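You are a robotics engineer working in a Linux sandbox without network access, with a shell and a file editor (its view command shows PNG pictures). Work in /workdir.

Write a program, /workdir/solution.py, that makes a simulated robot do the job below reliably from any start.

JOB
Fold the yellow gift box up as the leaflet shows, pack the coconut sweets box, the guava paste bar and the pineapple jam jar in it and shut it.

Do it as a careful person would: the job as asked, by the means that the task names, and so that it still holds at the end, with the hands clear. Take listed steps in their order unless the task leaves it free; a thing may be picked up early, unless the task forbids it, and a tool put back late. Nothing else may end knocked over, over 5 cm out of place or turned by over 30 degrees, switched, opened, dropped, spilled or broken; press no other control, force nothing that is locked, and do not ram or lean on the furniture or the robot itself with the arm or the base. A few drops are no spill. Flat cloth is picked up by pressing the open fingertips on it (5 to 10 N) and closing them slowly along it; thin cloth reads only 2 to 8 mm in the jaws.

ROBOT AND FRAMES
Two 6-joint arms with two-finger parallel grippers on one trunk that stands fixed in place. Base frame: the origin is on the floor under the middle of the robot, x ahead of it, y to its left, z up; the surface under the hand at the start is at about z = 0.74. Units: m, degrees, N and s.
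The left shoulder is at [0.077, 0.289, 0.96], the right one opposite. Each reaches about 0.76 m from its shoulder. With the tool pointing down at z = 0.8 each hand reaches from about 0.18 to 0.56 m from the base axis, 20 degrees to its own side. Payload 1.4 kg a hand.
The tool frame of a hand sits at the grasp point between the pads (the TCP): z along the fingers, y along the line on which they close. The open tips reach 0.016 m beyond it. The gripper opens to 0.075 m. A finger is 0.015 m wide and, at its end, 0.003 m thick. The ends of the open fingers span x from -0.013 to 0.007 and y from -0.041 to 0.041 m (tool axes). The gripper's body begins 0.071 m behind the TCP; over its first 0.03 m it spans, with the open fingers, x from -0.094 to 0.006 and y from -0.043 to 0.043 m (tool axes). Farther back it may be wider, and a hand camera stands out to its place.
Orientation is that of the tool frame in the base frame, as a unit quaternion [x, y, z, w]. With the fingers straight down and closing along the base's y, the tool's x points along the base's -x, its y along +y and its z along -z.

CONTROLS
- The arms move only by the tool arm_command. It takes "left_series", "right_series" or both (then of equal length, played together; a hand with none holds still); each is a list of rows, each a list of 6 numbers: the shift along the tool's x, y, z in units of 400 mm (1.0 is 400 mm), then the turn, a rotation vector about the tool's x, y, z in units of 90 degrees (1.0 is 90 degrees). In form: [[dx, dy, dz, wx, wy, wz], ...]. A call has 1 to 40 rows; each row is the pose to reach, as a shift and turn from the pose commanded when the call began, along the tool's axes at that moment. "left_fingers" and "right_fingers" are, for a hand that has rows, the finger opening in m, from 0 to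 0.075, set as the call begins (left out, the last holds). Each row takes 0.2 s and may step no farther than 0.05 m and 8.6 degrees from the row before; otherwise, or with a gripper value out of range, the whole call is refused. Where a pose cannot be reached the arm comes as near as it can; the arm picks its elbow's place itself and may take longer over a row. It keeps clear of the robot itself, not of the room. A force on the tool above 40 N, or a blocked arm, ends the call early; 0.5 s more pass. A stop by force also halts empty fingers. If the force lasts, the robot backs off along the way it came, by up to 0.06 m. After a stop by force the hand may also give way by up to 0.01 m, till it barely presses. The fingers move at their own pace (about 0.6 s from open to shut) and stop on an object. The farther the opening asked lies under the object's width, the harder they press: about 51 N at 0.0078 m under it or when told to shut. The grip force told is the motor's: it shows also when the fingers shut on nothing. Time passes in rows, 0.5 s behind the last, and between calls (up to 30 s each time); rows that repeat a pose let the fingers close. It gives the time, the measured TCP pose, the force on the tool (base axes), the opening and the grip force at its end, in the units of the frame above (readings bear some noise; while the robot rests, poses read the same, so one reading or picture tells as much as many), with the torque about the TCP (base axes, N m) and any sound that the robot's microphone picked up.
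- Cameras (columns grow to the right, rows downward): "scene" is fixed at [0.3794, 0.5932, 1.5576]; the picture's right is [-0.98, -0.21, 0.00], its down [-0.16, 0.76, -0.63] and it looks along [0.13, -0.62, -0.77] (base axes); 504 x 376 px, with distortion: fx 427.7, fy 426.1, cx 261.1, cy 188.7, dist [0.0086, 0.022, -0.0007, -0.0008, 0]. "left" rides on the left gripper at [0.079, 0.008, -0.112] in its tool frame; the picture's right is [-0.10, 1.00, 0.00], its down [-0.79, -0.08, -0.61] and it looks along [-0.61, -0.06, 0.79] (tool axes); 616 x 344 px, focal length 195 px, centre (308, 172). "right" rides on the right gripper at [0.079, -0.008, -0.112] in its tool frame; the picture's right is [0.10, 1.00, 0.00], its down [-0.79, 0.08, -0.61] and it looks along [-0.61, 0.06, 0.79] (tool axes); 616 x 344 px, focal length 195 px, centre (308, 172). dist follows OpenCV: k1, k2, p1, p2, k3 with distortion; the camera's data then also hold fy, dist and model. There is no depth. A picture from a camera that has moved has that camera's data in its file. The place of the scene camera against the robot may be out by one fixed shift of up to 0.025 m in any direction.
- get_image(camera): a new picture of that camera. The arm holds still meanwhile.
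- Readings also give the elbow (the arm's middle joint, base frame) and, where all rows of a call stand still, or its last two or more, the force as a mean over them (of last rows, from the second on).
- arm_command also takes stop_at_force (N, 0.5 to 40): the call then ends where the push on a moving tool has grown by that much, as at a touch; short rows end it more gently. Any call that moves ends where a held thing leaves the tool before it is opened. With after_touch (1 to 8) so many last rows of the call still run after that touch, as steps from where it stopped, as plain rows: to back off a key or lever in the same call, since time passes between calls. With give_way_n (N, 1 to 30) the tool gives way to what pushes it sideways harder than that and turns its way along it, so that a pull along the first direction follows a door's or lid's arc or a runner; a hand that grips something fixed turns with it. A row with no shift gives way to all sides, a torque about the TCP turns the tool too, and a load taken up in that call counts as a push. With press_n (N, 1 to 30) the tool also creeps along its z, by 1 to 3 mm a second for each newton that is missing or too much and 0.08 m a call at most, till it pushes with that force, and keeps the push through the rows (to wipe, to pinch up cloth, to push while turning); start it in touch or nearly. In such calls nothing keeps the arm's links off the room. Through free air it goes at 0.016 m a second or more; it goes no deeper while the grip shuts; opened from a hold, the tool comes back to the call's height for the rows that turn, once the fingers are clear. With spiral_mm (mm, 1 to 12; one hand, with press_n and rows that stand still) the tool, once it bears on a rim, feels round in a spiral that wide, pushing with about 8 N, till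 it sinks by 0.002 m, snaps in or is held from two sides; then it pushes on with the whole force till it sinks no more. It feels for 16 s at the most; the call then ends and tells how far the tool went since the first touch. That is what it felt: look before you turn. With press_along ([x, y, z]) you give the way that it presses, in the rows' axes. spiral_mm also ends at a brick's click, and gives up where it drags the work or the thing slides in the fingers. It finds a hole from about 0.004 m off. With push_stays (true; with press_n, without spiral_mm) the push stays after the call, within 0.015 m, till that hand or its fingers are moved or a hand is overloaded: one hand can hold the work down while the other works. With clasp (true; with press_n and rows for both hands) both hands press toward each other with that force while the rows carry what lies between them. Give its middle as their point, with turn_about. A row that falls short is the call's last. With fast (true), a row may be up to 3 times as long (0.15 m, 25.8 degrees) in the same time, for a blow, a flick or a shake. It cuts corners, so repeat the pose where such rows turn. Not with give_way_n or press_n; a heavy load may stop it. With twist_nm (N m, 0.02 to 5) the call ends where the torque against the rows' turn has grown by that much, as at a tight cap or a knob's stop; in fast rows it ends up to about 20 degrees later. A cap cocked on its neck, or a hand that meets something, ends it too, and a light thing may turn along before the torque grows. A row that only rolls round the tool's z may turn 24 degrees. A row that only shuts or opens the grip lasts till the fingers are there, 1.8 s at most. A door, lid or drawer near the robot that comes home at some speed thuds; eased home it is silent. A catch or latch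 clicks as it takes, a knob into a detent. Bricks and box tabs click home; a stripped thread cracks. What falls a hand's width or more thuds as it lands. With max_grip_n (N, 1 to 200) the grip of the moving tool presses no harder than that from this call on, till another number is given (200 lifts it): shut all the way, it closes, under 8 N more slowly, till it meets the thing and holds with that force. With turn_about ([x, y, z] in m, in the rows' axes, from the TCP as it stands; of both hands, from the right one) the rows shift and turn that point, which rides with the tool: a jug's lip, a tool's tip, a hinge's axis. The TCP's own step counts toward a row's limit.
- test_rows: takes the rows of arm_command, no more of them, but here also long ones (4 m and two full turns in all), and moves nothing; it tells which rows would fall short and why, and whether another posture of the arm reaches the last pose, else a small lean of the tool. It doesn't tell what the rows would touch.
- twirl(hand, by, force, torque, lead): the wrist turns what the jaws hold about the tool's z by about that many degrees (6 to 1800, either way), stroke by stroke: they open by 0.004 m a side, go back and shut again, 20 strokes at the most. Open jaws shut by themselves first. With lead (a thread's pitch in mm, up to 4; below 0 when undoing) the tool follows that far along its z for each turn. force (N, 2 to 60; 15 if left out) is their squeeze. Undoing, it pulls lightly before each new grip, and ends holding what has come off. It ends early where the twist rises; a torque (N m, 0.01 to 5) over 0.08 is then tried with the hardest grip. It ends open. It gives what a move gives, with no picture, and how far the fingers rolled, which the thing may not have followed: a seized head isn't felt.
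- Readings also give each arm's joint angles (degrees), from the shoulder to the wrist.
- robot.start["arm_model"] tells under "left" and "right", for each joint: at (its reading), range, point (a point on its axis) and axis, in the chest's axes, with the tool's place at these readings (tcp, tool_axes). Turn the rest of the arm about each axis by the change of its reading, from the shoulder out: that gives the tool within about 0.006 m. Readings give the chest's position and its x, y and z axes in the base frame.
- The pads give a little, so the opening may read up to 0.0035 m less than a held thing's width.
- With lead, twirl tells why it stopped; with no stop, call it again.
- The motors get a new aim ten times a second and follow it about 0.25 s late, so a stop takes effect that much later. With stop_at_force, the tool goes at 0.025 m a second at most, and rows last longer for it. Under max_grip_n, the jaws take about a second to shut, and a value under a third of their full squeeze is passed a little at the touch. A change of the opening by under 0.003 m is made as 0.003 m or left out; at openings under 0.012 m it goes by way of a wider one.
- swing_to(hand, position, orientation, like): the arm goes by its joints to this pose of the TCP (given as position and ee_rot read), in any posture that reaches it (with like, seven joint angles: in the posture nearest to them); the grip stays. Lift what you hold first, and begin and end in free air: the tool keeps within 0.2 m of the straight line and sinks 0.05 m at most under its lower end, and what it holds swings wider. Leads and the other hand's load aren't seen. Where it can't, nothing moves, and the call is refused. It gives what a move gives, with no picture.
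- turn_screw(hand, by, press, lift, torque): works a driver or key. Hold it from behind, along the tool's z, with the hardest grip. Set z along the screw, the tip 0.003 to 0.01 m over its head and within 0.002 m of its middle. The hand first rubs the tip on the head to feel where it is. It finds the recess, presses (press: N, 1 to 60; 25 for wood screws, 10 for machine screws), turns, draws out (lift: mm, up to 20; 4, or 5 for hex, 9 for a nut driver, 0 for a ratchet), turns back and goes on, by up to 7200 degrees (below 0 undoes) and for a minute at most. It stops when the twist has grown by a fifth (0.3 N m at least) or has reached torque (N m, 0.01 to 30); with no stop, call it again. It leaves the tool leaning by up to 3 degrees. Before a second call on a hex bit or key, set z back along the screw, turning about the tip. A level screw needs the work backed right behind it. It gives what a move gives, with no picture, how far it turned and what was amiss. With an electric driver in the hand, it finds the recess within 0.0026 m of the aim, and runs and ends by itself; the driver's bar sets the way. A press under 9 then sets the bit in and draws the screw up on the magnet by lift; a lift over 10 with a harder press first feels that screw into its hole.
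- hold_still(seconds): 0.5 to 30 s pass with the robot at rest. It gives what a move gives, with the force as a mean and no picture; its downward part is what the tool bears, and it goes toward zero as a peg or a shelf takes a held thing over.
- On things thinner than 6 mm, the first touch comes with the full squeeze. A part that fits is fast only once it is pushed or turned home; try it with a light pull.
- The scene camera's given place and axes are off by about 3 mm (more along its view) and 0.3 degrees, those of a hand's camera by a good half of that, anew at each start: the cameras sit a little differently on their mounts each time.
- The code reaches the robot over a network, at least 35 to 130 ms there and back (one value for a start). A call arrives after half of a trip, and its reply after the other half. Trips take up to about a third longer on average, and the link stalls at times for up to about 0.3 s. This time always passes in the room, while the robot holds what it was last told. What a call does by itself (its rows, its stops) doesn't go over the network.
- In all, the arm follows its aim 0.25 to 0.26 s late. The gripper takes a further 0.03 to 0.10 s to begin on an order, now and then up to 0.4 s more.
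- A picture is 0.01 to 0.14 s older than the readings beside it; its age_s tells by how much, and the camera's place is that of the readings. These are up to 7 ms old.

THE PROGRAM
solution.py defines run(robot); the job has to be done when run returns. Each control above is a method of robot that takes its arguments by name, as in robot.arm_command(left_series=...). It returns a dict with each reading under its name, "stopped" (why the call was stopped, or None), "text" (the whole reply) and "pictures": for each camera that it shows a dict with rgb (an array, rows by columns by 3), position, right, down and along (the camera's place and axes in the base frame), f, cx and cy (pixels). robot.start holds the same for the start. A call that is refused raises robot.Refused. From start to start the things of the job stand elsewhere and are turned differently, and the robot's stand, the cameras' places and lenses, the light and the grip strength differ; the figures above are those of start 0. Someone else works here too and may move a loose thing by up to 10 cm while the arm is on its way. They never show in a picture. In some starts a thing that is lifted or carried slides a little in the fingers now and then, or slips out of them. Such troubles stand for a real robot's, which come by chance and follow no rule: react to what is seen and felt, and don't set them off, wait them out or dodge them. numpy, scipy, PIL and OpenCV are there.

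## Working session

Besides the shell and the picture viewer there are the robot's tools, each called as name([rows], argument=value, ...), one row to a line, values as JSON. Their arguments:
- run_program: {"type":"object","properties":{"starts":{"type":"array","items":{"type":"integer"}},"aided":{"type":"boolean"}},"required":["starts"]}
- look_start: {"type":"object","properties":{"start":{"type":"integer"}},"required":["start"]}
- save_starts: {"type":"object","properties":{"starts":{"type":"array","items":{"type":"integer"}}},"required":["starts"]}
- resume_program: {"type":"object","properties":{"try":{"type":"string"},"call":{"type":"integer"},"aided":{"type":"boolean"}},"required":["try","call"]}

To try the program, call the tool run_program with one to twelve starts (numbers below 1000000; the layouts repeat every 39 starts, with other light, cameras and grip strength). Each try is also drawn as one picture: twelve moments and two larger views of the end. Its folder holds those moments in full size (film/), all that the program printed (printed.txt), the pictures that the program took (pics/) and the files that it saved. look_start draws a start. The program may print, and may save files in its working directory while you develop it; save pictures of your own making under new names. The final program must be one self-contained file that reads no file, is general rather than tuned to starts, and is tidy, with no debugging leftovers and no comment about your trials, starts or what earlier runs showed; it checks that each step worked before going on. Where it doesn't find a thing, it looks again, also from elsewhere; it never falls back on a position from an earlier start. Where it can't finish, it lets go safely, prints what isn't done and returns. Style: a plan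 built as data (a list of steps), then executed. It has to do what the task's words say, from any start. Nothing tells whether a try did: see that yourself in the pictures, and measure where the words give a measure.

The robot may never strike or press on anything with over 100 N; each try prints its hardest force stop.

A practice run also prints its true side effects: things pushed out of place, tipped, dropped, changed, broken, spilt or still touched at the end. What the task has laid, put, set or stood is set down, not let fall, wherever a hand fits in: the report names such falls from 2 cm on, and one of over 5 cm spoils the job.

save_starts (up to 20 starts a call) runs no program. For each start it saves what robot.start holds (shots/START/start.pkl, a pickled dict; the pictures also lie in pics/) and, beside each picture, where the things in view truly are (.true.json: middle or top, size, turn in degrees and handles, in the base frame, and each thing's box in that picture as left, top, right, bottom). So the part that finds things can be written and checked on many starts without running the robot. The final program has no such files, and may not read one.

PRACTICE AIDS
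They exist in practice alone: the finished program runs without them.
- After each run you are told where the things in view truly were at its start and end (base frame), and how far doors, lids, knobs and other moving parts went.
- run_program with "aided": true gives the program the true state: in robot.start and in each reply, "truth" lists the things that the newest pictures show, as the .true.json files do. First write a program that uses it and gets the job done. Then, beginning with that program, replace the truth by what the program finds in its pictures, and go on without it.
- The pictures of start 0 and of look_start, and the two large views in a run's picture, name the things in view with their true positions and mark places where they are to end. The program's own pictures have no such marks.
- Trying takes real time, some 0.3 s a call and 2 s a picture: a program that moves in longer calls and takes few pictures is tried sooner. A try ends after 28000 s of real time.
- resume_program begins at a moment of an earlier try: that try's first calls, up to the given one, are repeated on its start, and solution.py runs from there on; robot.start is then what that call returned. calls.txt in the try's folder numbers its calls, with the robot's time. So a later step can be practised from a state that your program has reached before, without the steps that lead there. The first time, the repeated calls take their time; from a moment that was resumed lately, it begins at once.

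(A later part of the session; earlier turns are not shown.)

run_program(starts=[231,232,233,234,235,236,237,238,239,240])

```text
start 231: the program ran to its end; ended at 932 s after 614 calls; force stops 1, the hardest at 40 N; side effects: none; picture: runs/104_start231/film.png
truly, at the start (base frame, m): yellow gift box middle [0.432, 0.116, 0.741], turned -123.0 degrees; coconut sweets box middle [0.565, -0.255, 0.765], turned -110.0 degrees; yellow gift box inside top [0.436, 0.113, 0.743], turned -123.0 degrees; guava paste bar middle [0.487, -0.221, 0.762], turned -110.0 degrees; pineapple jam jar middle [0.412, -0.189, 0.769], turned -113.0 degrees; yellow gift box right front ear middle [0.299, 0.06, 0.741], turned to -0.0 degrees (shut 90.0, open 0.0); yellow gift box right outer wall middle [0.364, 0.012, 0.741], turned to -0.0 degrees (shut 90.0, open 0.0); yellow gift box right wall top middle [0.348, -0.012, 0.741], turned to 0.0 degrees (shut 90.0, open 0.0); yellow gift box right inner wall middle [0.333, -0.036, 0.741], turned to 0.0 degrees (shut 90.0, open 0.0); yellow gift box front wall middle [0.364, 0.16, 0.741], turned to 0.0 degrees (shut 90.0, open 0.0); yellow gift box right back ear middle [0.434, -0.029, 0.741], turned to 0.0 degrees (shut 90.0, open 0.0); sweets board middle [0.487, -0.221, 0.745], turned -113.0 degrees; yellow gift box right lid wing middle [0.511, -0.063, 0.741], turned to 0.0 degrees (shut 90.0, open 0.0); yellow gift box back wall middle [0.501, 0.07, 0.741], turned to -0.0 degrees (shut 90.0, open 0.0); yellow gift box left front ear middle [0.43, 0.26, 0.741], turned to -0.0 degrees (shut 90.0, open 0.0); yellow gift box left outer wall middle [0.5, 0.219, 0.741], turned to -0.0 degrees (shut 90.0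, open 0.0)
truly, at the end (base frame, m): yellow gift box left wall top middle [0.34, 0.199, 0.793], turned to 82.6 degrees (shut 90.0, open 0.0); yellow gift box left outer wall middle [0.338, 0.201, 0.767], turned to 89.5 degrees (shut 90.0, open 0.0); yellow gift box left inner wall middle [0.343, 0.196, 0.768], turned to 96.5 degrees (shut 90.0, open 0.0); sweets board middle [0.487, -0.221, 0.745], turned -113.0 degrees; yellow gift box lid middle [0.408, 0.132, 0.79], turned to 91.0 degrees (shut 90.0, open 0.0); yellow gift box tuck flap middle [0.37, 0.093, 0.766], turned to 88.6 degrees (shut 90.0, open 0.0); yellow gift box front wall middle [0.368, 0.091, 0.767], turned to 89.1 degrees (shut 90.0, open 0.0); yellow gift box right wall top middle [0.475, 0.065, 0.793], turned to 80.3 degrees (shut 90.0, open 0.0); yellow gift box right lid wing middle [0.468, 0.072, 0.772], turned to 97.7 degrees (shut 90.0, open 0.0); yellow gift box right outer wall middle [0.478, 0.062, 0.767], turned to 89.5 degrees (shut 90.0, open 0.0); yellow gift box right inner wall middle [0.473, 0.067, 0.769], turned to 98.8 degrees (shut 90.0, open 0.0)
truly, parts that move: yellow gift box right front ear turns from 90 (shut) to 0 (open) degrees: -0 at the start, -0 to 155.3 on the way, 89.5 at the end; yellow gift box right outer wall turns from 90 (shut) to 0 (open) degrees: -0 at the start, -0.7 to 90.5 on the way, 89.5 at the end; yellow gift box right wall top turns from 90 (shut) to 0 (open) degrees: 0 at the start, 0 to 99.7 on the way, 80.3 at the end; yellow gift box right inner wall turns from 90 (shut) to 0 (open) degrees: 0 at the start, 0 to 109.5 on the way, 98.8 at the end; yellow gift box front wall turns from 90 (shut) to 0 (open) degrees: 0 at the start, 0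 to 96.6 on the way, 89.1 at the end; yellow gift box right back ear turns from 90 (shut) to 0 (open) degrees: 0 at the start, -34.8 to 155.8 on the way, 89.5 at the end; yellow gift box right lid wing turns from 90 (shut) to 0 (open) degrees: 0 at the start, 0 to 167.1 on the way, 97.7 at the end; yellow gift box back wall turns from 90 (shut) to 0 (open) degrees: -0 at the start, -0 to 149.7 on the way, 91.4 at the end
press the lid home: the move was stopped: stopped in row 5 (right hand): the force on the tool passed its limit at 40 N (the readings are from after the stop); the commanded pose is now the measured one
END 614 931.3 lid est 101.4

start 232: the program ran to its end; ended at 944 s after 625 calls; force stops 0; side effects: none; picture: runs/104_start232/film.png
truly, at the start (base frame, m): yellow gift box middle [0.433, 0.134, 0.741], turned -111.0 degrees; coconut sweets box middle [0.619, -0.227, 0.765], turned -85.0 degrees; yellow gift box inside top [0.437, 0.132, 0.743], turned -111.0 degrees; guava paste bar middle [0.534, -0.229, 0.762], turned -85.0 degrees; pineapple jam jar middle [0.452, -0.232, 0.769], turned -88.0 degrees; yellow gift box right front ear middle [0.316, 0.05, 0.741], turned to -0.0 degrees (shut 90.0, open 0.0); yellow gift box right outer wall middle [0.39, 0.018, 0.741], turned to -0.0 degrees (shut 90.0, open 0.0); yellow gift box front wall middle [0.357, 0.163, 0.741], turned to 0.0 degrees (shut 90.0, open 0.0); yellow gift box right wall top middle [0.379, -0.009, 0.741], turned to 0.0 degrees (shut 90.0, open 0.0); yellow gift box right inner wall middle [0.369, -0.036, 0.741], turned to 0.0 degrees (shut 90.0, open 0.0); sweets board middle [0.534, -0.229, 0.745], turned -88.0 degrees; yellow gift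 box right back ear middle [0.467, -0.007, 0.741], turned to 0.0 degrees (shut 90.0, open 0.0); yellow gift box back wall middle [0.51, 0.104, 0.741], turned to -0.0 degrees (shut 90.0, open 0.0); yellow gift box left front ear middle [0.4, 0.274, 0.741], turned to -0.0 degrees (shut 90.0, open 0.0); yellow gift box right lid wing middle [0.549, -0.023, 0.741], turned to 0.0 degrees (shut 90.0, open 0.0); yellow gift box left outer wall middle [0.477, 0.25, 0.741], turned to -0.0 degrees (shut 90.0, open 0.0)
truly, at the end (base frame, m): yellow gift box left wall top middle [0.359, 0.196, 0.793], turned to 82.3 degrees (shut 90.0, open 0.0); yellow gift box left outer wall middle [0.356, 0.198, 0.767], turned to 89.5 degrees (shut 90.0, open 0.0); yellow gift box left inner wall middle [0.361, 0.193, 0.768], turned to 96.8 degrees (shut 90.0, open 0.0); sweets board middle [0.534, -0.229, 0.745], turned -88.0 degrees; yellow gift box lid middle [0.425, 0.128, 0.79], turned to 90.9 degrees (shut 90.0, open 0.0); yellow gift box back wall middle [0.465, 0.166, 0.767], turned to 91.4 degrees (shut 90.0, open 0.0); yellow gift box front wall middle [0.384, 0.088, 0.767], turned to 89.1 degrees (shut 90.0, open 0.0); yellow gift box right wall top middle [0.491, 0.059, 0.793], turned to 80.7 degrees (shut 90.0, open 0.0); yellow gift box right lid wing middle [0.483, 0.067, 0.772], turned to 98.0 degrees (shut 90.0, open 0.0); yellow gift box right outer wall middle [0.493, 0.057, 0.767], turned to 89.5 degrees (shut 90.0, open 0.0); yellow gift box right inner wall middle [0.489, 0.062, 0.769], turned to 98.4 degrees (shut 90.0, open 0.0)
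truly, parts that move: yellow gift box right front ear turns from 90 (shut) to 0 (open) degrees: -0 at the start, -0 to 159 on the way, 89.5 at the end; yellow gift box right outer wall turns from 90 (shut) to 0 (open) degrees: -0 at the start, -0.4 to 90.6 on the way, 89.5 at the end; yellow gift box front wall turns from 90 (shut) to 0 (open) degrees: 0 at the start, 0 to 96.9 on the way, 89.1 at the end; yellow gift box right wall top turns from 90 (shut) to 0 (open) degrees: 0 at the start, 0 to 98.7 on the way, 80.7 at the end; yellow gift box right inner wall turns from 90 (shut) to 0 (open) degrees: 0 at the start, 0 to 111.3 on the way, 98.4 at the end; yellow gift box right back ear turns from 90 (shut) to 0 (open) degrees: 0 at the start, -27.8 to 157.6 on the way, 89.5 at the end; yellow gift box back wall turns from 90 (shut) to 0 (open) degrees: -0 at the start, -0 to 148 on the way, 91.4 at the end; yellow gift box left front ear turns from 90 (shut) to 0 (open) degrees: -0 at the start, -0 to 161.1 on the way, 89.5 at the end
END 625 943.8 lid est 88.0

start 233: the program ran to its end; ended at 1038 s after 656 calls; force stops 0; side effects: none; picture: runs/104_start233/film.png
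truly, at the start (base frame, m): yellow gift box middle [0.498, 0.159, 0.741], turned -123.0 degrees; coconut sweets box middle [0.593, -0.187, 0.765], turned -73.0 degrees; yellow gift box inside top [0.501, 0.157, 0.743], turned -123.0 degrees; guava paste bar middle [0.51, -0.207, 0.762], turned -73.0 degrees; pineapple jam jar middle [0.43, -0.226, 0.769], turned -76.0 degrees; yellow gift box right front ear middle [0.365, 0.102, 0.741], turned to -0.0 degrees (shut 90.0, open 0.0); sweets board middle [0.51, -0.207, 0.745], turned -76.0 degrees; yellow gift box right inner wall middle [0.4, 0.006, 0.741], turned to 0.0 degrees (shut 90.0, open 0.0); yellow gift box right wall top middle [0.415, 0.03, 0.741], turned to 0.0 degrees (shut 90.0, open 0.0); yellow gift box right outer wall middle [0.431, 0.054, 0.741], turned to -0.0 degrees (shut 90.0, open 0.0); yellow gift box front wall middle [0.429, 0.203, 0.741], turned to 0.0 degrees (shut 90.0, open 0.0); yellow gift box right back ear middle [0.501, 0.014, 0.741], turned to 0.0 degrees (shut 90.0, open 0.0); yellow gift box right lid wing middle [0.579, -0.019, 0.741], turned to 0.0 degrees (shut 90.0, open 0.0); yellow gift box back wall middle [0.567, 0.114, 0.741], turned to -0.0 degrees (shut 90.0, open 0.0); yellow gift box left front ear middle [0.495, 0.303, 0.741], turned to -0.0 degrees (shut 90.0, open 0.0); yellow gift box left outer wall middle [0.565, 0.263, 0.741], turned to -0.0 degrees (shut 90.0, open 0.0)
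truly, at the end (base frame, m): yellow gift box left wall top middle [0.359, 0.194, 0.793], turned to 80.7 degrees (shut 90.0, open 0.0); yellow gift box left outer wall middle [0.356, 0.196, 0.767], turned to 89.5 degrees (shut 90.0, open 0.0); yellow gift box left lid wing middle [0.364, 0.188, 0.773], turned to 90.0 degrees (shut 90.0, open 0.0); yellow gift box left inner wall middle [0.361, 0.191, 0.769], turned to 98.4 degrees (shut 90.0, open 0.0); sweets board middle [0.51, -0.207, 0.745], turned -76.0 degrees; yellow gift box lid middle [0.426, 0.127, 0.791], turned to 90.0 degrees (shut 90.0, open 0.0); yellow gift box back wall middle [0.465, 0.166, 0.767], turned to 91.3 degrees (shut 90.0, open 0.0); yellow gift box tuck flap middle [0.387, 0.088, 0.768], turned to 90.0 degrees (shut 90.0, open 0.0); yellow gift box front wall middle [0.385, 0.086, 0.767], turned to 89.2 degrees (shut 90.0, open 0.0); yellow gift box right wall top middle [0.492, 0.058, 0.793], turned to 80.7 degrees (shut 90.0, open 0.0); yellow gift box right outer wall middle [0.495, 0.056, 0.767], turned to 89.5 degrees (shut 90.0, open 0.0); yellow gift box right inner wall middle [0.49, 0.061, 0.769], turned to 98.4 degrees (shut 90.0, open 0.0)
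truly, parts that move: yellow gift box right front ear turns from 90 (shut) to 0 (open) degrees: -0 at the start, -0 to 154.1 on the way, 89.5 at the end; yellow gift box right inner wall turns from 90 (shut) to 0 (open) degrees: 0 at the start, 0 to 104.2 on the way, 98.4 at the end; yellow gift box right wall top turns from 90 (shut) to 0 (open) degrees: 0 at the start, 0 to 99.1 on the way, 80.7 at the end; yellow gift box right outer wall turns from 90 (shut) to 0 (open) degrees: -0 at the start, -0.8 to 90.5 on the way, 89.5 at the end; yellow gift box front wall turns from 90 (shut) to 0 (open) degrees: 0 at the start, 0 to 97 on the way, 89.2 at the end; yellow gift box right back ear turns from 90 (shut) to 0 (open) degrees: 0 at the start, -31.4 to 154.5 on the way, 89.5 at the end; yellow gift box right lid wing turns from 90 (shut) to 0 (open) degrees: 0 at the start, 0 to 160.3 on the way, 93.7 at the end; yellow gift box back wall turns from 90 (shut) to 0 (open) degrees: -0 at the start, -0.3 to 148.9 on the way, 91.3 at the end
pack the coconut sweets box: the move was stopped: stopped in row 5 (right hand): the held thing left the tool; the commanded pose is now the measured one
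13 FAIL n427 t659  
END 656 1037.5 lid est 100.0

start 234: the program ran to its end; ended at 940 s after 609 calls; force stops 0; side effects: none; picture: runs/104_start234/film.png
truly, at the start (base frame, m): yellow gift box middle [0.398, 0.077, 0.741], turned -82.0 degrees; coconut sweets box middle [0.568, -0.159, 0.765], turned -59.0 degrees; yellow gift box inside top [0.402, 0.078, 0.743], turned -82.0 degrees; guava paste bar middle [0.492, -0.198, 0.762], turned -59.0 degrees; pineapple jam jar middle [0.42, -0.237, 0.769], turned -62.0 degrees; yellow gift box front wall middle [0.317, 0.065, 0.741], turned to -0.0 degrees (shut 90.0, open 0.0); yellow gift box left front ear middle [0.301, 0.184, 0.741], turned to -0.0 degrees (shut 90.0, open 0.0); yellow gift box left outer wall middle [0.38, 0.2, 0.741], turned to 0.0 degrees (shut 90.0, open 0.0); yellow gift box right front ear middle [0.336, -0.053, 0.741], turned to -0.0 degrees (shut 90.0, open 0.0); yellow gift box left wall top middle [0.376, 0.229, 0.741], turned to 0.0 degrees (shut 90.0, open 0.0); yellow gift box back wall middle [0.479, 0.09, 0.741], turned to -0.0 degrees (shut 90.0, open 0.0); yellow gift box right outer wall middle [0.416, -0.045, 0.741], turned to -0.0 degrees (shut 90.0, open 0.0); yellow gift box left inner wall middle [0.371, 0.257, 0.741], turned to 0.0 degrees (shut 90.0, open 0.0); yellow gift box left back ear middle [0.46, 0.208, 0.741], turned to 0.0 degrees (shut 90.0, open 0.0); yellow gift box right wall top middle [0.421, -0.074, 0.741], turned to 0.0 degrees (shut 90.0, open 0.0); yellow gift box right back ear middle [0.496, -0.029, 0.741], turned to 0.0 degrees (shut 90.0, open 0.0)
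truly, at the end (base frame, m): yellow gift box left wall top middle [0.349, 0.195, 0.793], turned to 79.9 degrees (shut 90.0, open 0.0); yellow gift box left outer wall middle [0.347, 0.197, 0.767], turned to 89.5 degrees (shut 90.0, open 0.0); yellow gift box left inner wall middle [0.352, 0.192, 0.769], turned to 99.1 degrees (shut 90.0, open 0.0); sweets board middle [0.492, -0.198, 0.745], turned -62.0 degrees; yellow gift box lid middle [0.418, 0.129, 0.79], turned to 91.0 degrees (shut 90.0, open 0.0); yellow gift box back wall middle [0.457, 0.169, 0.767], turned to 91.4 degrees (shut 90.0, open 0.0); yellow gift box front wall middle [0.379, 0.088, 0.767], turned to 89.1 degrees (shut 90.0, open 0.0); yellow gift box right wall top middle [0.487, 0.063, 0.793], turned to 80.7 degrees (shut 90.0, open 0.0); yellow gift box right outer wall middle [0.489, 0.061, 0.767], turned to 89.5 degrees (shut 90.0, open 0.0); yellow gift box right lid wing middle [0.48, 0.069, 0.772], turned to 93.7 degrees (shut 90.0, open 0.0); yellow gift box right inner wall middle [0.484, 0.066, 0.769], turned to 98.3 degrees (shut 90.0, open 0.0)
truly, parts that move: yellow gift box front wall turns from 90 (shut) to 0 (open) degrees: -0 at the start, -0 to 95 on the way, 89.1 at the end; yellow gift box left front ear turns from 90 (shut) to 0 (open) degrees: -0 at the start, -0 to 160.4 on the way, 89.5 at the end; yellow gift box left outer wall turns from 90 (shut) to 0 (open) degrees: 0 at the start, 0 to 90.5 on the way, 89.5 at the end; yellow gift box right front ear turns from 90 (shut) to 0 (open) degrees: -0 at the start, -0 to 157.7 on the way, 89.5 at the end; yellow gift box left wall top turns from 90 (shut) to 0 (open) degrees: 0 at the start, 0 to 98.1 on the way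, 79.9 at the end; yellow gift box back wall turns from 90 (shut) to 0 (open) degrees: -0 at the start, -0 to 146 on the way, 91.4 at the end; yellow gift box right outer wall turns from 90 (shut) to 0 (open) degrees: -0 at the start, -0.5 to 90.5 on the way, 89.5 at the end; yellow gift box left inner wall turns from 90 (shut) to 0 (open) degrees: 0 at the start, 0 to 109.7 on the way, 99.1 at the end
END 609 939.7 lid est 87.4

start 235: the program ran to its end; ended at 1079 s after 669 calls; force stops 0; side effects: none; picture: runs/104_start235/film.png
truly, at the start (base frame, m): yellow gift box middle [0.451, 0.134, 0.741], turned -63.0 degrees; coconut sweets box middle [0.6, -0.193, 0.765], turned -69.0 degrees; yellow gift box inside top [0.454, 0.136, 0.743], turned -63.0 degrees; guava paste bar middle [0.519, -0.22, 0.762], turned -69.0 degrees; pineapple jam jar middle [0.441, -0.245, 0.769], turned -72.0 degrees; yellow gift box front wall middle [0.378, 0.098, 0.741], turned to 0.0 degrees (shut 90.0, open 0.0); yellow gift box left front ear middle [0.325, 0.205, 0.741], turned to -0.0 degrees (shut 90.0, open 0.0); yellow gift box right front ear middle [0.433, -0.009, 0.741], turned to -0.0 degrees (shut 90.0, open 0.0); yellow gift box left outer wall middle [0.395, 0.245, 0.741], turned to -0.0 degrees (shut 90.0, open 0.0); sweets board middle [0.519, -0.22, 0.745], turned -72.0 degrees; yellow gift box left wall top middle [0.382, 0.271, 0.741], turned to 0.0 degrees (shut 90.0, open 0.0); yellow gift box right outer wall middle [0.507, 0.024, 0.741], turned to -0.0 degrees (shut 90.0, open 0.0); yellow gift box left inner wall middle [0.369, 0.296, 0.741], turned to 0.0 degrees (shut 90.0, open 0.0); yellow gift box back wall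 middle [0.524, 0.171, 0.741], turned to -0.0 degrees (shut 90.0, open 0.0); yellow gift box right wall top middle [0.52, -0.002, 0.741], turned to 0.0 degrees (shut 90.0, open 0.0); yellow gift box left back ear middle [0.469, 0.277, 0.741], turned to 0.0 degrees (shut 90.0, open 0.0)
truly, at the end (base frame, m): yellow gift box left wall top middle [0.348, 0.19, 0.793], turned to 81.5 degrees (shut 90.0, open 0.0); yellow gift box left outer wall middle [0.346, 0.192, 0.767], turned to 89.5 degrees (shut 90.0, open 0.0); yellow gift box left lid wing middle [0.353, 0.184, 0.772], turned to 88.8 degrees (shut 90.0, open 0.0); yellow gift box left inner wall middle [0.351, 0.187, 0.768], turned to 97.6 degrees (shut 90.0, open 0.0); sweets board middle [0.519, -0.22, 0.745], turned -72.0 degrees; yellow gift box lid middle [0.414, 0.122, 0.791], turned to 90.4 degrees (shut 90.0, open 0.0); yellow gift box back wall middle [0.454, 0.16, 0.767], turned to 91.4 degrees (shut 90.0, open 0.0); yellow gift box tuck flap middle [0.376, 0.084, 0.767], turned to 90.5 degrees (shut 90.0, open 0.0); yellow gift box front wall middle [0.373, 0.082, 0.767], turned to 89.1 degrees (shut 90.0, open 0.0); yellow gift box right wall top middle [0.48, 0.053, 0.793], turned to 81.2 degrees (shut 90.0, open 0.0); yellow gift box right outer wall middle [0.483, 0.051, 0.767], turned to 89.5 degrees (shut 90.0, open 0.0); yellow gift box right inner wall middle [0.478, 0.056, 0.769], turned to 97.9 degrees (shut 90.0, open 0.0)
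truly, parts that move: yellow gift box front wall turns from 90 (shut) to 0 (open) degrees: 0 at the start, 0 to 96.6 on the way, 89.1 at the end; yellow gift box left front ear turns from 90 (shut) to 0 (open) degrees: -0 at the start, -0 to 159.2 on the way, 89.5 at the end; yellow gift box right front ear turns from 90 (shut) to 0 (open) degrees: -0 at the start, -0 to 153.2 on the way, 89.5 at the end; yellow gift box left outer wall turns from 90 (shut) to 0 (open) degrees: -0 at the start, -0 to 90.6 on the way, 89.5 at the end; yellow gift box left wall top turns from 90 (shut) to 0 (open) degrees: 0 at the start, 0 to 98.1 on the way, 81.5 at the end; yellow gift box right outer wall turns from 90 (shut) to 0 (open) degrees: -0 at the start, -0.8 to 90.5 on the way, 89.5 at the end; yellow gift box left inner wall turns from 90 (shut) to 0 (open) degrees: 0 at the start, 0 to 111.4 on the way, 97.6 at the end; yellow gift box back wall turns from 90 (shut) to 0 (open) degrees: -0 at the start, -0.1 to 141.6 on the way, 91.4 at the end
pack the coconut sweets box: the coconut sweets box is nowhere to be seen
13 FAIL n424 t661  
END 669 1078.6 lid est 101.7

start 236: the program ran to its end; ended at 1041 s after 659 calls; force stops 0; side effects: none; picture: runs/104_start236/film.png
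truly, at the start (base frame, m): yellow gift box middle [0.481, 0.136, 0.741], turned -51.0 degrees; coconut sweets box middle [0.559, -0.159, 0.765], turned -63.0 degrees; yellow gift box inside top [0.484, 0.138, 0.743], turned -51.0 degrees; guava paste bar middle [0.481, -0.194, 0.762], turned -63.0 degrees; pineapple jam jar middle [0.407, -0.228, 0.769], turned -66.0 degrees; yellow gift box left front ear middle [0.343, 0.177, 0.741], turned to -0.0 degrees (shut 90.0, open 0.0); yellow gift box front wall middle [0.418, 0.084, 0.741], turned to 0.0 degrees (shut 90.0, open 0.0); yellow gift box left outer wall middle [0.402, 0.232, 0.741], turned to -0.0 degrees (shut 90.0, open 0.0); yellow gift box left wall top middle [0.384, 0.254, 0.741], turned to 0.0 degrees (shut 90.0, open 0.0); yellow gift box left inner wall middle [0.366, 0.276, 0.741], turned to 0.0 degrees (shut 90.0, open 0.0); sweets board middle [0.481, -0.194, 0.745], turned -66.0 degrees; yellow gift box right front ear middle [0.495, -0.008, 0.741], turned to -0.0 degrees (shut 90.0, open 0.0); yellow gift box left back ear middle [0.467, 0.279, 0.741], turned to 0.0 degrees (shut 90.0, open 0.0); yellow gift box back wall middle [0.544, 0.188, 0.741], turned to -0.0 degrees (shut 90.0, open 0.0); yellow gift box right outer wall middle [0.56, 0.04, 0.741], turned to -0.0 degrees (shut 90.0, open 0.0); yellow gift box right wall top middle [0.578, 0.018, 0.741], turned to 0.0 degrees (shut 90.0, open 0.0)
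truly, at the end (base frame, m): yellow gift box left wall top middle [0.341, 0.194, 0.793], turned to 83.9 degrees (shut 90.0, open 0.0); yellow gift box left outer wall middle [0.339, 0.196, 0.767], turned to 89.5 degrees (shut 90.0, open 0.0); yellow gift box left lid wing middle [0.346, 0.188, 0.772], turned to 89.4 degrees (shut 90.0, open 0.0); yellow gift box left inner wall middle [0.344, 0.191, 0.768], turned to 95.3 degrees (shut 90.0, open 0.0); sweets board middle [0.481, -0.194, 0.745], turned -66.0 degrees; yellow gift box lid middle [0.408, 0.127, 0.79], turned to 90.7 degrees (shut 90.0, open 0.0); yellow gift box back wall middle [0.448, 0.166, 0.767], turned to 91.4 degrees (shut 90.0, open 0.0); yellow gift box front wall middle [0.368, 0.086, 0.767], turned to 89.1 degrees (shut 90.0, open 0.0); yellow gift box right wall top middle [0.475, 0.059, 0.793], turned to 80.9 degrees (shut 90.0, open 0.0); yellow gift box right outer wall middle [0.478, 0.057, 0.767], turned to 89.5 degrees (shut 90.0, open 0.0); yellow gift box right inner wall middle [0.473, 0.062, 0.769], turned to 98.2 degrees (shut 90.0, open 0.0)
truly, parts that move: yellow gift box left front ear turns from 90 (shut) to 0 (open) degrees: -0 at the start, -0 to 155.4 on the way, 89.5 at the end; yellow gift box front wall turns from 90 (shut) to 0 (open) degrees: 0 at the start, 0 to 96.2 on the way, 89.1 at the end; yellow gift box left outer wall turns from 90 (shut) to 0 (open) degrees: -0 at the start, -0 to 90.5 on the way, 89.5 at the end; yellow gift box left wall top turns from 90 (shut) to 0 (open) degrees: 0 at the start, 0 to 98.3 on the way, 83.9 at the end; yellow gift box left inner wall turns from 90 (shut) to 0 (open) degrees: 0 at the start, 0 to 110.5 on the way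, 95.3 at the end; yellow gift box right front ear turns from 90 (shut) to 0 (open) degrees: -0 at the start, -0 to 154.6 on the way, 89.5 at the end; yellow gift box left back ear turns from 90 (shut) to 0 (open) degrees: 0 at the start, -16.6 to 151.5 on the way, 89.5 at the end; yellow gift box back wall turns from 90 (shut) to 0 (open) degrees: -0 at the start, -0.2 to 143.5 on the way, 91.4 at the end
END 659 1040.7 lid est 105.4

start 237: the program ran to its end; ended at 1078 s after 704 calls; force stops 0; side effects: none; picture: runs/104_start237/film.png
truly, at the start (base frame, m): yellow gift box middle [0.44, 0.102, 0.741], turned -97.0 degrees; coconut sweets box middle [0.6, -0.194, 0.765], turned -86.0 degrees; yellow gift box inside top [0.444, 0.101, 0.743], turned -97.0 degrees; guava paste bar middle [0.515, -0.196, 0.762], turned -86.0 degrees; pineapple jam jar middle [0.433, -0.198, 0.769], turned -89.0 degrees; yellow gift box front wall middle [0.359, 0.112, 0.741], turned to 0.0 degrees (shut 90.0, open 0.0); yellow gift box right front ear middle [0.346, -0.007, 0.741], turned to -0.0 degrees (shut 90.0, open 0.0); yellow gift box left front ear middle [0.374, 0.23, 0.741], turned to -0.0 degrees (shut 90.0, open 0.0); sweets board middle [0.515, -0.196, 0.745], turned -89.0 degrees; yellow gift box right inner wall middle [0.419, -0.078, 0.741], turned to 0.0 degrees (shut 90.0, open 0.0); yellow gift box right outer wall middle [0.426, -0.021, 0.741], turned to -0.0 degrees (shut 90.0, open 0.0); yellow gift box left outer wall middle [0.455, 0.225, 0.741], turned to -0.0 degrees (shut 90.0, open 0.0); yellow gift box right wall top middle [0.422, -0.05, 0.741], turned to 0.0 degrees (shut 90.0, open 0.0); yellow gift box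 left wall top middle [0.459, 0.254, 0.741], turned to 0.0 degrees (shut 90.0, open 0.0); yellow gift box back wall middle [0.522, 0.092, 0.741], turned to -0.0 degrees (shut 90.0, open 0.0); yellow gift box left inner wall middle [0.462, 0.282, 0.741], turned to 0.0 degrees (shut 90.0, open 0.0)
truly, at the end (base frame, m): yellow gift box left wall top middle [0.354, 0.193, 0.793], turned to 82.2 degrees (shut 90.0, open 0.0); yellow gift box left outer wall middle [0.351, 0.195, 0.767], turned to 89.5 degrees (shut 90.0, open 0.0); yellow gift box left inner wall middle [0.356, 0.19, 0.768], turned to 96.9 degrees (shut 90.0, open 0.0); sweets board middle [0.515, -0.196, 0.745], turned -89.0 degrees; yellow gift box lid middle [0.42, 0.125, 0.79], turned to 91.0 degrees (shut 90.0, open 0.0); yellow gift box back wall middle [0.46, 0.164, 0.767], turned to 91.4 degrees (shut 90.0, open 0.0); yellow gift box tuck flap middle [0.382, 0.087, 0.766], turned to 88.6 degrees (shut 90.0, open 0.0); yellow gift box front wall middle [0.38, 0.085, 0.767], turned to 89.1 degrees (shut 90.0, open 0.0); yellow gift box right wall top middle [0.487, 0.057, 0.793], turned to 80.6 degrees (shut 90.0, open 0.0); yellow gift box right outer wall middle [0.489, 0.054, 0.767], turned to 89.5 degrees (shut 90.0, open 0.0); yellow gift box right lid wing middle [0.481, 0.062, 0.772], turned to 88.8 degrees (shut 90.0, open 0.0); yellow gift box right inner wall middle [0.484, 0.059, 0.769], turned to 98.5 degrees (shut 90.0, open 0.0)
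truly, parts that move: yellow gift box front wall turns from 90 (shut) to 0 (open) degrees: 0 at the start, 0 to 96.5 on the way, 89.1 at the end; yellow gift box right front ear turns from 90 (shut) to 0 (open) degrees: -0 at the start, -0 to 157.4 on the way, 89.5 at the end; yellow gift box left front ear turns from 90 (shut) to 0 (open) degrees: -0 at the start, -0 to 161.5 on the way, 89.5 at the end; yellow gift box right inner wall turns from 90 (shut) to 0 (open) degrees: 0 at the start, 0 to 110.7 on the way, 98.5 at the end; yellow gift box right outer wall turns from 90 (shut) to 0 (open) degrees: -0 at the start, -0.7 to 90.5 on the way, 89.5 at the end; yellow gift box left outer wall turns from 90 (shut) to 0 (open) degrees: -0 at the start, -0 to 90.6 on the way, 89.5 at the end; yellow gift box right wall top turns from 90 (shut) to 0 (open) degrees: 0 at the start, 0 to 98.8 on the way, 80.6 at the end; yellow gift box left wall top turns from 90 (shut) to 0 (open) degrees: 0 at the start, 0 to 93.4 on the way, 82.2 at the end
raise the back wall: the back crease stands at only 71 degrees
3 FAIL n168 t272  
END 704 1077.4 lid est 102.0

start 238: the program ran to its end; ended at 985 s after 631 calls; force stops 0; side effects: none; picture: runs/104_start238/film.png
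truly, at the start (base frame, m): yellow gift box middle [0.494, 0.11, 0.741], turned -69.0 degrees; coconut sweets box middle [0.615, -0.249, 0.765], turned -102.0 degrees; yellow gift box inside top [0.498, 0.112, 0.743], turned -69.0 degrees; guava paste bar middle [0.533, -0.227, 0.762], turned -102.0 degrees; pineapple jam jar middle [0.453, -0.206, 0.769], turned -105.0 degrees; yellow gift box left front ear middle [0.376, 0.194, 0.741], turned to -0.0 degrees (shut 90.0, open 0.0); yellow gift box front wall middle [0.417, 0.081, 0.741], turned to 0.0 degrees (shut 90.0, open 0.0); sweets board middle [0.533, -0.227, 0.745], turned -105.0 degrees; yellow gift box left outer wall middle [0.45, 0.226, 0.741], turned to -0.0 degrees (shut 90.0, open 0.0); yellow gift box left wall top middle [0.44, 0.253, 0.741], turned to 0.0 degrees (shut 90.0, open 0.0); yellow gift box left inner wall middle [0.43, 0.28, 0.741], turned to 0.0 degrees (shut 90.0, open 0.0); yellow gift box right front ear middle [0.461, -0.03, 0.741], turned to -0.0 degrees (shut 90.0, open 0.0); yellow gift box left back ear middle [0.527, 0.251, 0.741], turned to 0.0 degrees (shut 90.0, open 0.0); yellow gift box right inner wall middle [0.558, -0.059, 0.741], turned to 0.0 degrees (shut 90.0, open 0.0); yellow gift box back wall middle [0.571, 0.139, 0.741], turned to -0.0 degrees (shut 90.0, open 0.0); yellow gift box right outer wall middle [0.538, -0.006, 0.741], turned to -0.0 degrees (shut 90.0, open 0.0)
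truly, at the end (base frame, m): yellow gift box left wall top middle [0.344, 0.191, 0.793], turned to 81.2 degrees (shut 90.0, open 0.0); yellow gift box left outer wall middle [0.341, 0.193, 0.767], turned to 89.5 degrees (shut 90.0, open 0.0); yellow gift box left inner wall middle [0.346, 0.188, 0.769], turned to 97.9 degrees (shut 90.0, open 0.0); sweets board middle [0.533, -0.227, 0.745], turned -105.0 degrees; yellow gift box lid middle [0.41, 0.123, 0.79], turned to 90.9 degrees (shut 90.0, open 0.0); yellow gift box back wall middle [0.45, 0.162, 0.767], turned to 91.4 degrees (shut 90.0, open 0.0); yellow gift box front wall middle [0.37, 0.083, 0.767], turned to 89.1 degrees (shut 90.0, open 0.0); yellow gift box right wall top middle [0.477, 0.055, 0.793], turned to 80.9 degrees (shut 90.0, open 0.0); yellow gift box right outer wall middle [0.479, 0.052, 0.767], turned to 89.5 degrees (shut 90.0, open 0.0); yellow gift box right lid wing middle [0.471, 0.06, 0.772], turned to 89.6 degrees (shut 90.0, open 0.0); yellow gift box right inner wall middle [0.474, 0.058, 0.769], turned to 98.2 degrees (shut 90.0, open 0.0)
truly, parts that move: yellow gift box left front ear turns from 90 (shut) to 0 (open) degrees: -0 at the start, -0 to 160.4 on the way, 89.5 at the end; yellow gift box front wall turns from 90 (shut) to 0 (open) degrees: 0 at the start, 0 to 95.8 on the way, 89.1 at the end; yellow gift box left outer wall turns from 90 (shut) to 0 (open) degrees: -0 at the start, -0 to 90.5 on the way, 89.5 at the end; yellow gift box left wall top turns from 90 (shut) to 0 (open) degrees: 0 at the start, 0 to 98.3 on the way, 81.2 at the end; yellow gift box left inner wall turns from 90 (shut) to 0 (open) degrees: 0 at the start, 0 to 110.1 on the way,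 97.9 at the end; yellow gift box right front ear turns from 90 (shut) to 0 (open) degrees: -0 at the start, -0 to 150.2 on the way, 89.5 at the end; yellow gift box left back ear turns from 90 (shut) to 0 (open) degrees: 0 at the start, -26.2 to 145.7 on the way, 89.5 at the end; yellow gift box right inner wall turns from 90 (shut) to 0 (open) degrees: 0 at the start, 0 to 107.9 on the way, 98.2 at the end
END 631 984.1 lid est 105.7

start 239: the program ran to its end; ended at 995 s after 626 calls; force stops 0; side effects: none; picture: runs/104_start239/film.png
truly, at the start (base frame, m): yellow gift box middle [0.481, 0.155, 0.741], turned -67.0 degrees; coconut sweets box middle [0.566, -0.196, 0.765], turned -74.0 degrees; yellow gift box inside top [0.485, 0.156, 0.743], turned -67.0 degrees; guava paste bar middle [0.483, -0.215, 0.762], turned -74.0 degrees; pineapple jam jar middle [0.403, -0.234, 0.769], turned -77.0 degrees; yellow gift box front wall middle [0.406, 0.123, 0.741], turned to 0.0 degrees (shut 90.0, open 0.0); yellow gift box left front ear middle [0.36, 0.234, 0.741], turned to -0.0 degrees (shut 90.0, open 0.0); yellow gift box right front ear middle [0.453, 0.013, 0.741], turned to -0.0 degrees (shut 90.0, open 0.0); sweets board middle [0.483, -0.215, 0.745], turned -77.0 degrees; yellow gift box left outer wall middle [0.433, 0.269, 0.741], turned to -0.0 degrees (shut 90.0, open 0.0); yellow gift box right outer wall middle [0.529, 0.04, 0.741], turned to -0.0 degrees (shut 90.0, open 0.0); yellow gift box left wall top middle [0.422, 0.296, 0.741], turned to 0.0 degrees (shut 90.0, open 0.0); yellow gift box right wall top middle [0.54, 0.014, 0.741], turned to 0.0 degrees (shut 90.0, open 0.0); yellow gift box left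 inner wall middle [0.411, 0.322, 0.741], turned to 0.0 degrees (shut 90.0, open 0.0); yellow gift box right inner wall middle [0.551, -0.012, 0.741], turned to 0.0 degrees (shut 90.0, open 0.0); yellow gift box back wall middle [0.557, 0.186, 0.741], turned to -0.0 degrees (shut 90.0, open 0.0)
truly, at the end (base frame, m): yellow gift box left wall top middle [0.358, 0.186, 0.793], turned to 82.0 degrees (shut 90.0, open 0.0); yellow gift box left outer wall middle [0.356, 0.188, 0.767], turned to 89.5 degrees (shut 90.0, open 0.0); yellow gift box left inner wall middle [0.361, 0.183, 0.768], turned to 97.1 degrees (shut 90.0, open 0.0); sweets board middle [0.483, -0.215, 0.745], turned -77.0 degrees; yellow gift box left lid wing middle [0.364, 0.179, 0.772], turned to 90.8 degrees (shut 90.0, open 0.0); yellow gift box lid middle [0.424, 0.117, 0.791], turned to 90.3 degrees (shut 90.0, open 0.0); yellow gift box back wall middle [0.464, 0.155, 0.767], turned to 91.4 degrees (shut 90.0, open 0.0); yellow gift box tuck flap middle [0.384, 0.08, 0.767], turned to 89.9 degrees (shut 90.0, open 0.0); yellow gift box front wall middle [0.382, 0.077, 0.767], turned to 89.1 degrees (shut 90.0, open 0.0); yellow gift box right wall top middle [0.488, 0.047, 0.793], turned to 81.8 degrees (shut 90.0, open 0.0); yellow gift box right outer wall middle [0.491, 0.044, 0.767], turned to 89.5 degrees (shut 90.0, open 0.0); yellow gift box right inner wall middle [0.486, 0.05, 0.768], turned to 97.3 degrees (shut 90.0, open 0.0)
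truly, parts that move: yellow gift box front wall turns from 90 (shut) to 0 (open) degrees: 0 at the start, 0 to 95.4 on the way, 89.1 at the end; yellow gift box left front ear turns from 90 (shut) to 0 (open) degrees: -0 at the start, -0 to 158.8 on the way, 89.5 at the end; yellow gift box right front ear turns from 90 (shut) to 0 (open) degrees: -0 at the start, -0 to 155 on the way, 89.5 at the end; yellow gift box left outer wall turns from 90 (shut) to 0 (open) degrees: -0 at the start, -0 to 90.5 on the way, 89.5 at the end; yellow gift box right outer wall turns from 90 (shut) to 0 (open) degrees: -0 at the start, -0.5 to 90.5 on the way, 89.5 at the end; yellow gift box left wall top turns from 90 (shut) to 0 (open) degrees: 0 at the start, 0 to 99.3 on the way, 82 at the end; yellow gift box right wall top turns from 90 (shut) to 0 (open) degrees: 0 at the start, 0 to 99.7 on the way, 81.8 at the end; yellow gift box left inner wall turns from 90 (shut) to 0 (open) degrees: 0 at the start, 0 to 109.6 on the way, 97.1 at the end
END 626 994.9 lid est 105.8

start 240: the program ran to its end; ended at 975 s after 611 calls; force stops 0; side effects: none; picture: runs/104_start240/film.png
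truly, at the start (base frame, m): yellow gift box middle [0.48, 0.069, 0.741], turned -105.0 degrees; coconut sweets box middle [0.566, -0.212, 0.765], turned -77.0 degrees; yellow gift box inside top [0.484, 0.068, 0.743], turned -105.0 degrees; guava paste bar middle [0.483, -0.228, 0.762], turned -77.0 degrees; pineapple jam jar middle [0.402, -0.243, 0.769], turned -80.0 degrees; yellow gift box right front ear middle [0.371, -0.025, 0.741], turned to -0.0 degrees (shut 90.0, open 0.0); yellow gift box front wall middle [0.402, 0.09, 0.741], turned to 0.0 degrees (shut 90.0, open 0.0); yellow gift box right inner wall middle [0.432, -0.106, 0.741], turned to 0.0 degrees (shut 90.0, open 0.0); yellow gift box right outer wall middle [0.447, -0.051, 0.741], turned to -0.0 degrees (shut 90.0, open 0.0); yellow gift box right wall top middle [0.44, -0.079, 0.741], turned to 0.0 degrees (shut 90.0, open 0.0); yellow gift box left front ear middle [0.434, 0.205, 0.741], turned to -0.0 degrees (shut 90.0, open 0.0); sweets board middle [0.483, -0.228, 0.745], turned -80.0 degrees; yellow gift box right back ear middle [0.526, -0.068, 0.741], turned to 0.0 degrees (shut 90.0, open 0.0); yellow gift box left outer wall middle [0.513, 0.188, 0.741], turned to -0.0 degrees (shut 90.0, open 0.0); yellow gift box back wall middle [0.56, 0.047, 0.741], turned to -0.0 degrees (shut 90.0, open 0.0); yellow gift box left wall top middle [0.521, 0.216, 0.741], turned to 0.0 degrees (shut 90.0, open 0.0)
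truly, at the end (base frame, m): yellow gift box left wall top middle [0.349, 0.193, 0.793], turned to 81.7 degrees (shut 90.0, open 0.0); yellow gift box left outer wall middle [0.346, 0.195, 0.767], turned to 89.5 degrees (shut 90.0, open 0.0); yellow gift box left inner wall middle [0.351, 0.19, 0.768], turned to 97.5 degrees (shut 90.0, open 0.0); yellow gift box left lid wing middle [0.354, 0.187, 0.772], turned to 88.8 degrees (shut 90.0, open 0.0); sweets board middle [0.483, -0.228, 0.745], turned -80.0 degrees; yellow gift box lid middle [0.416, 0.125, 0.79], turned to 91.2 degrees (shut 90.0, open 0.0); yellow gift box back wall middle [0.455, 0.164, 0.767], turned to 91.2 degrees (shut 90.0, open 0.0); yellow gift box front wall middle [0.375, 0.085, 0.767], turned to 89.3 degrees (shut 90.0, open 0.0); yellow gift box right wall top middle [0.482, 0.057, 0.793], turned to 80.3 degrees (shut 90.0, open 0.0); yellow gift box right outer wall middle [0.484, 0.055, 0.767], turned to 89.5 degrees (shut 90.0, open 0.0); yellow gift box right inner wall middle [0.479, 0.06, 0.769], turned to 98.8 degrees (shut 90.0, open 0.0)
truly, parts that move: yellow gift box right front ear turns from 90 (shut) to 0 (open) degrees: -0 at the start, -0 to 156.5 on the way, 89.5 at the end; yellow gift box front wall turns from 90 (shut) to 0 (open) degrees: 0 at the start, 0 to 96.9 on the way, 89.3 at the end; yellow gift box right inner wall turns from 90 (shut) to 0 (open) degrees: 0 at the start, 0 to 110.8 on the way, 98.8 at the end; yellow gift box right outer wall turns from 90 (shut) to 0 (open) degrees: -0 at the start, -0.5 to 90.5 on the way, 89.5 at the end; yellow gift box right wall top turns from 90 (shut) to 0 (open) degrees: 0 at the start, 0 to 98.6 on the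 way, 80.3 at the end; yellow gift box left front ear turns from 90 (shut) to 0 (open) degrees: -0 at the start, -0 to 162.1 on the way, 89.5 at the end; yellow gift box right back ear turns from 90 (shut) to 0 (open) degrees: 0 at the start, -27.8 to 154.7 on the way, 89.5 at the end; yellow gift box left outer wall turns from 90 (shut) to 0 (open) degrees: -0 at the start, -0 to 90.5 on the way, 89.5 at the end
END 611 974.7 lid est 88.1
```

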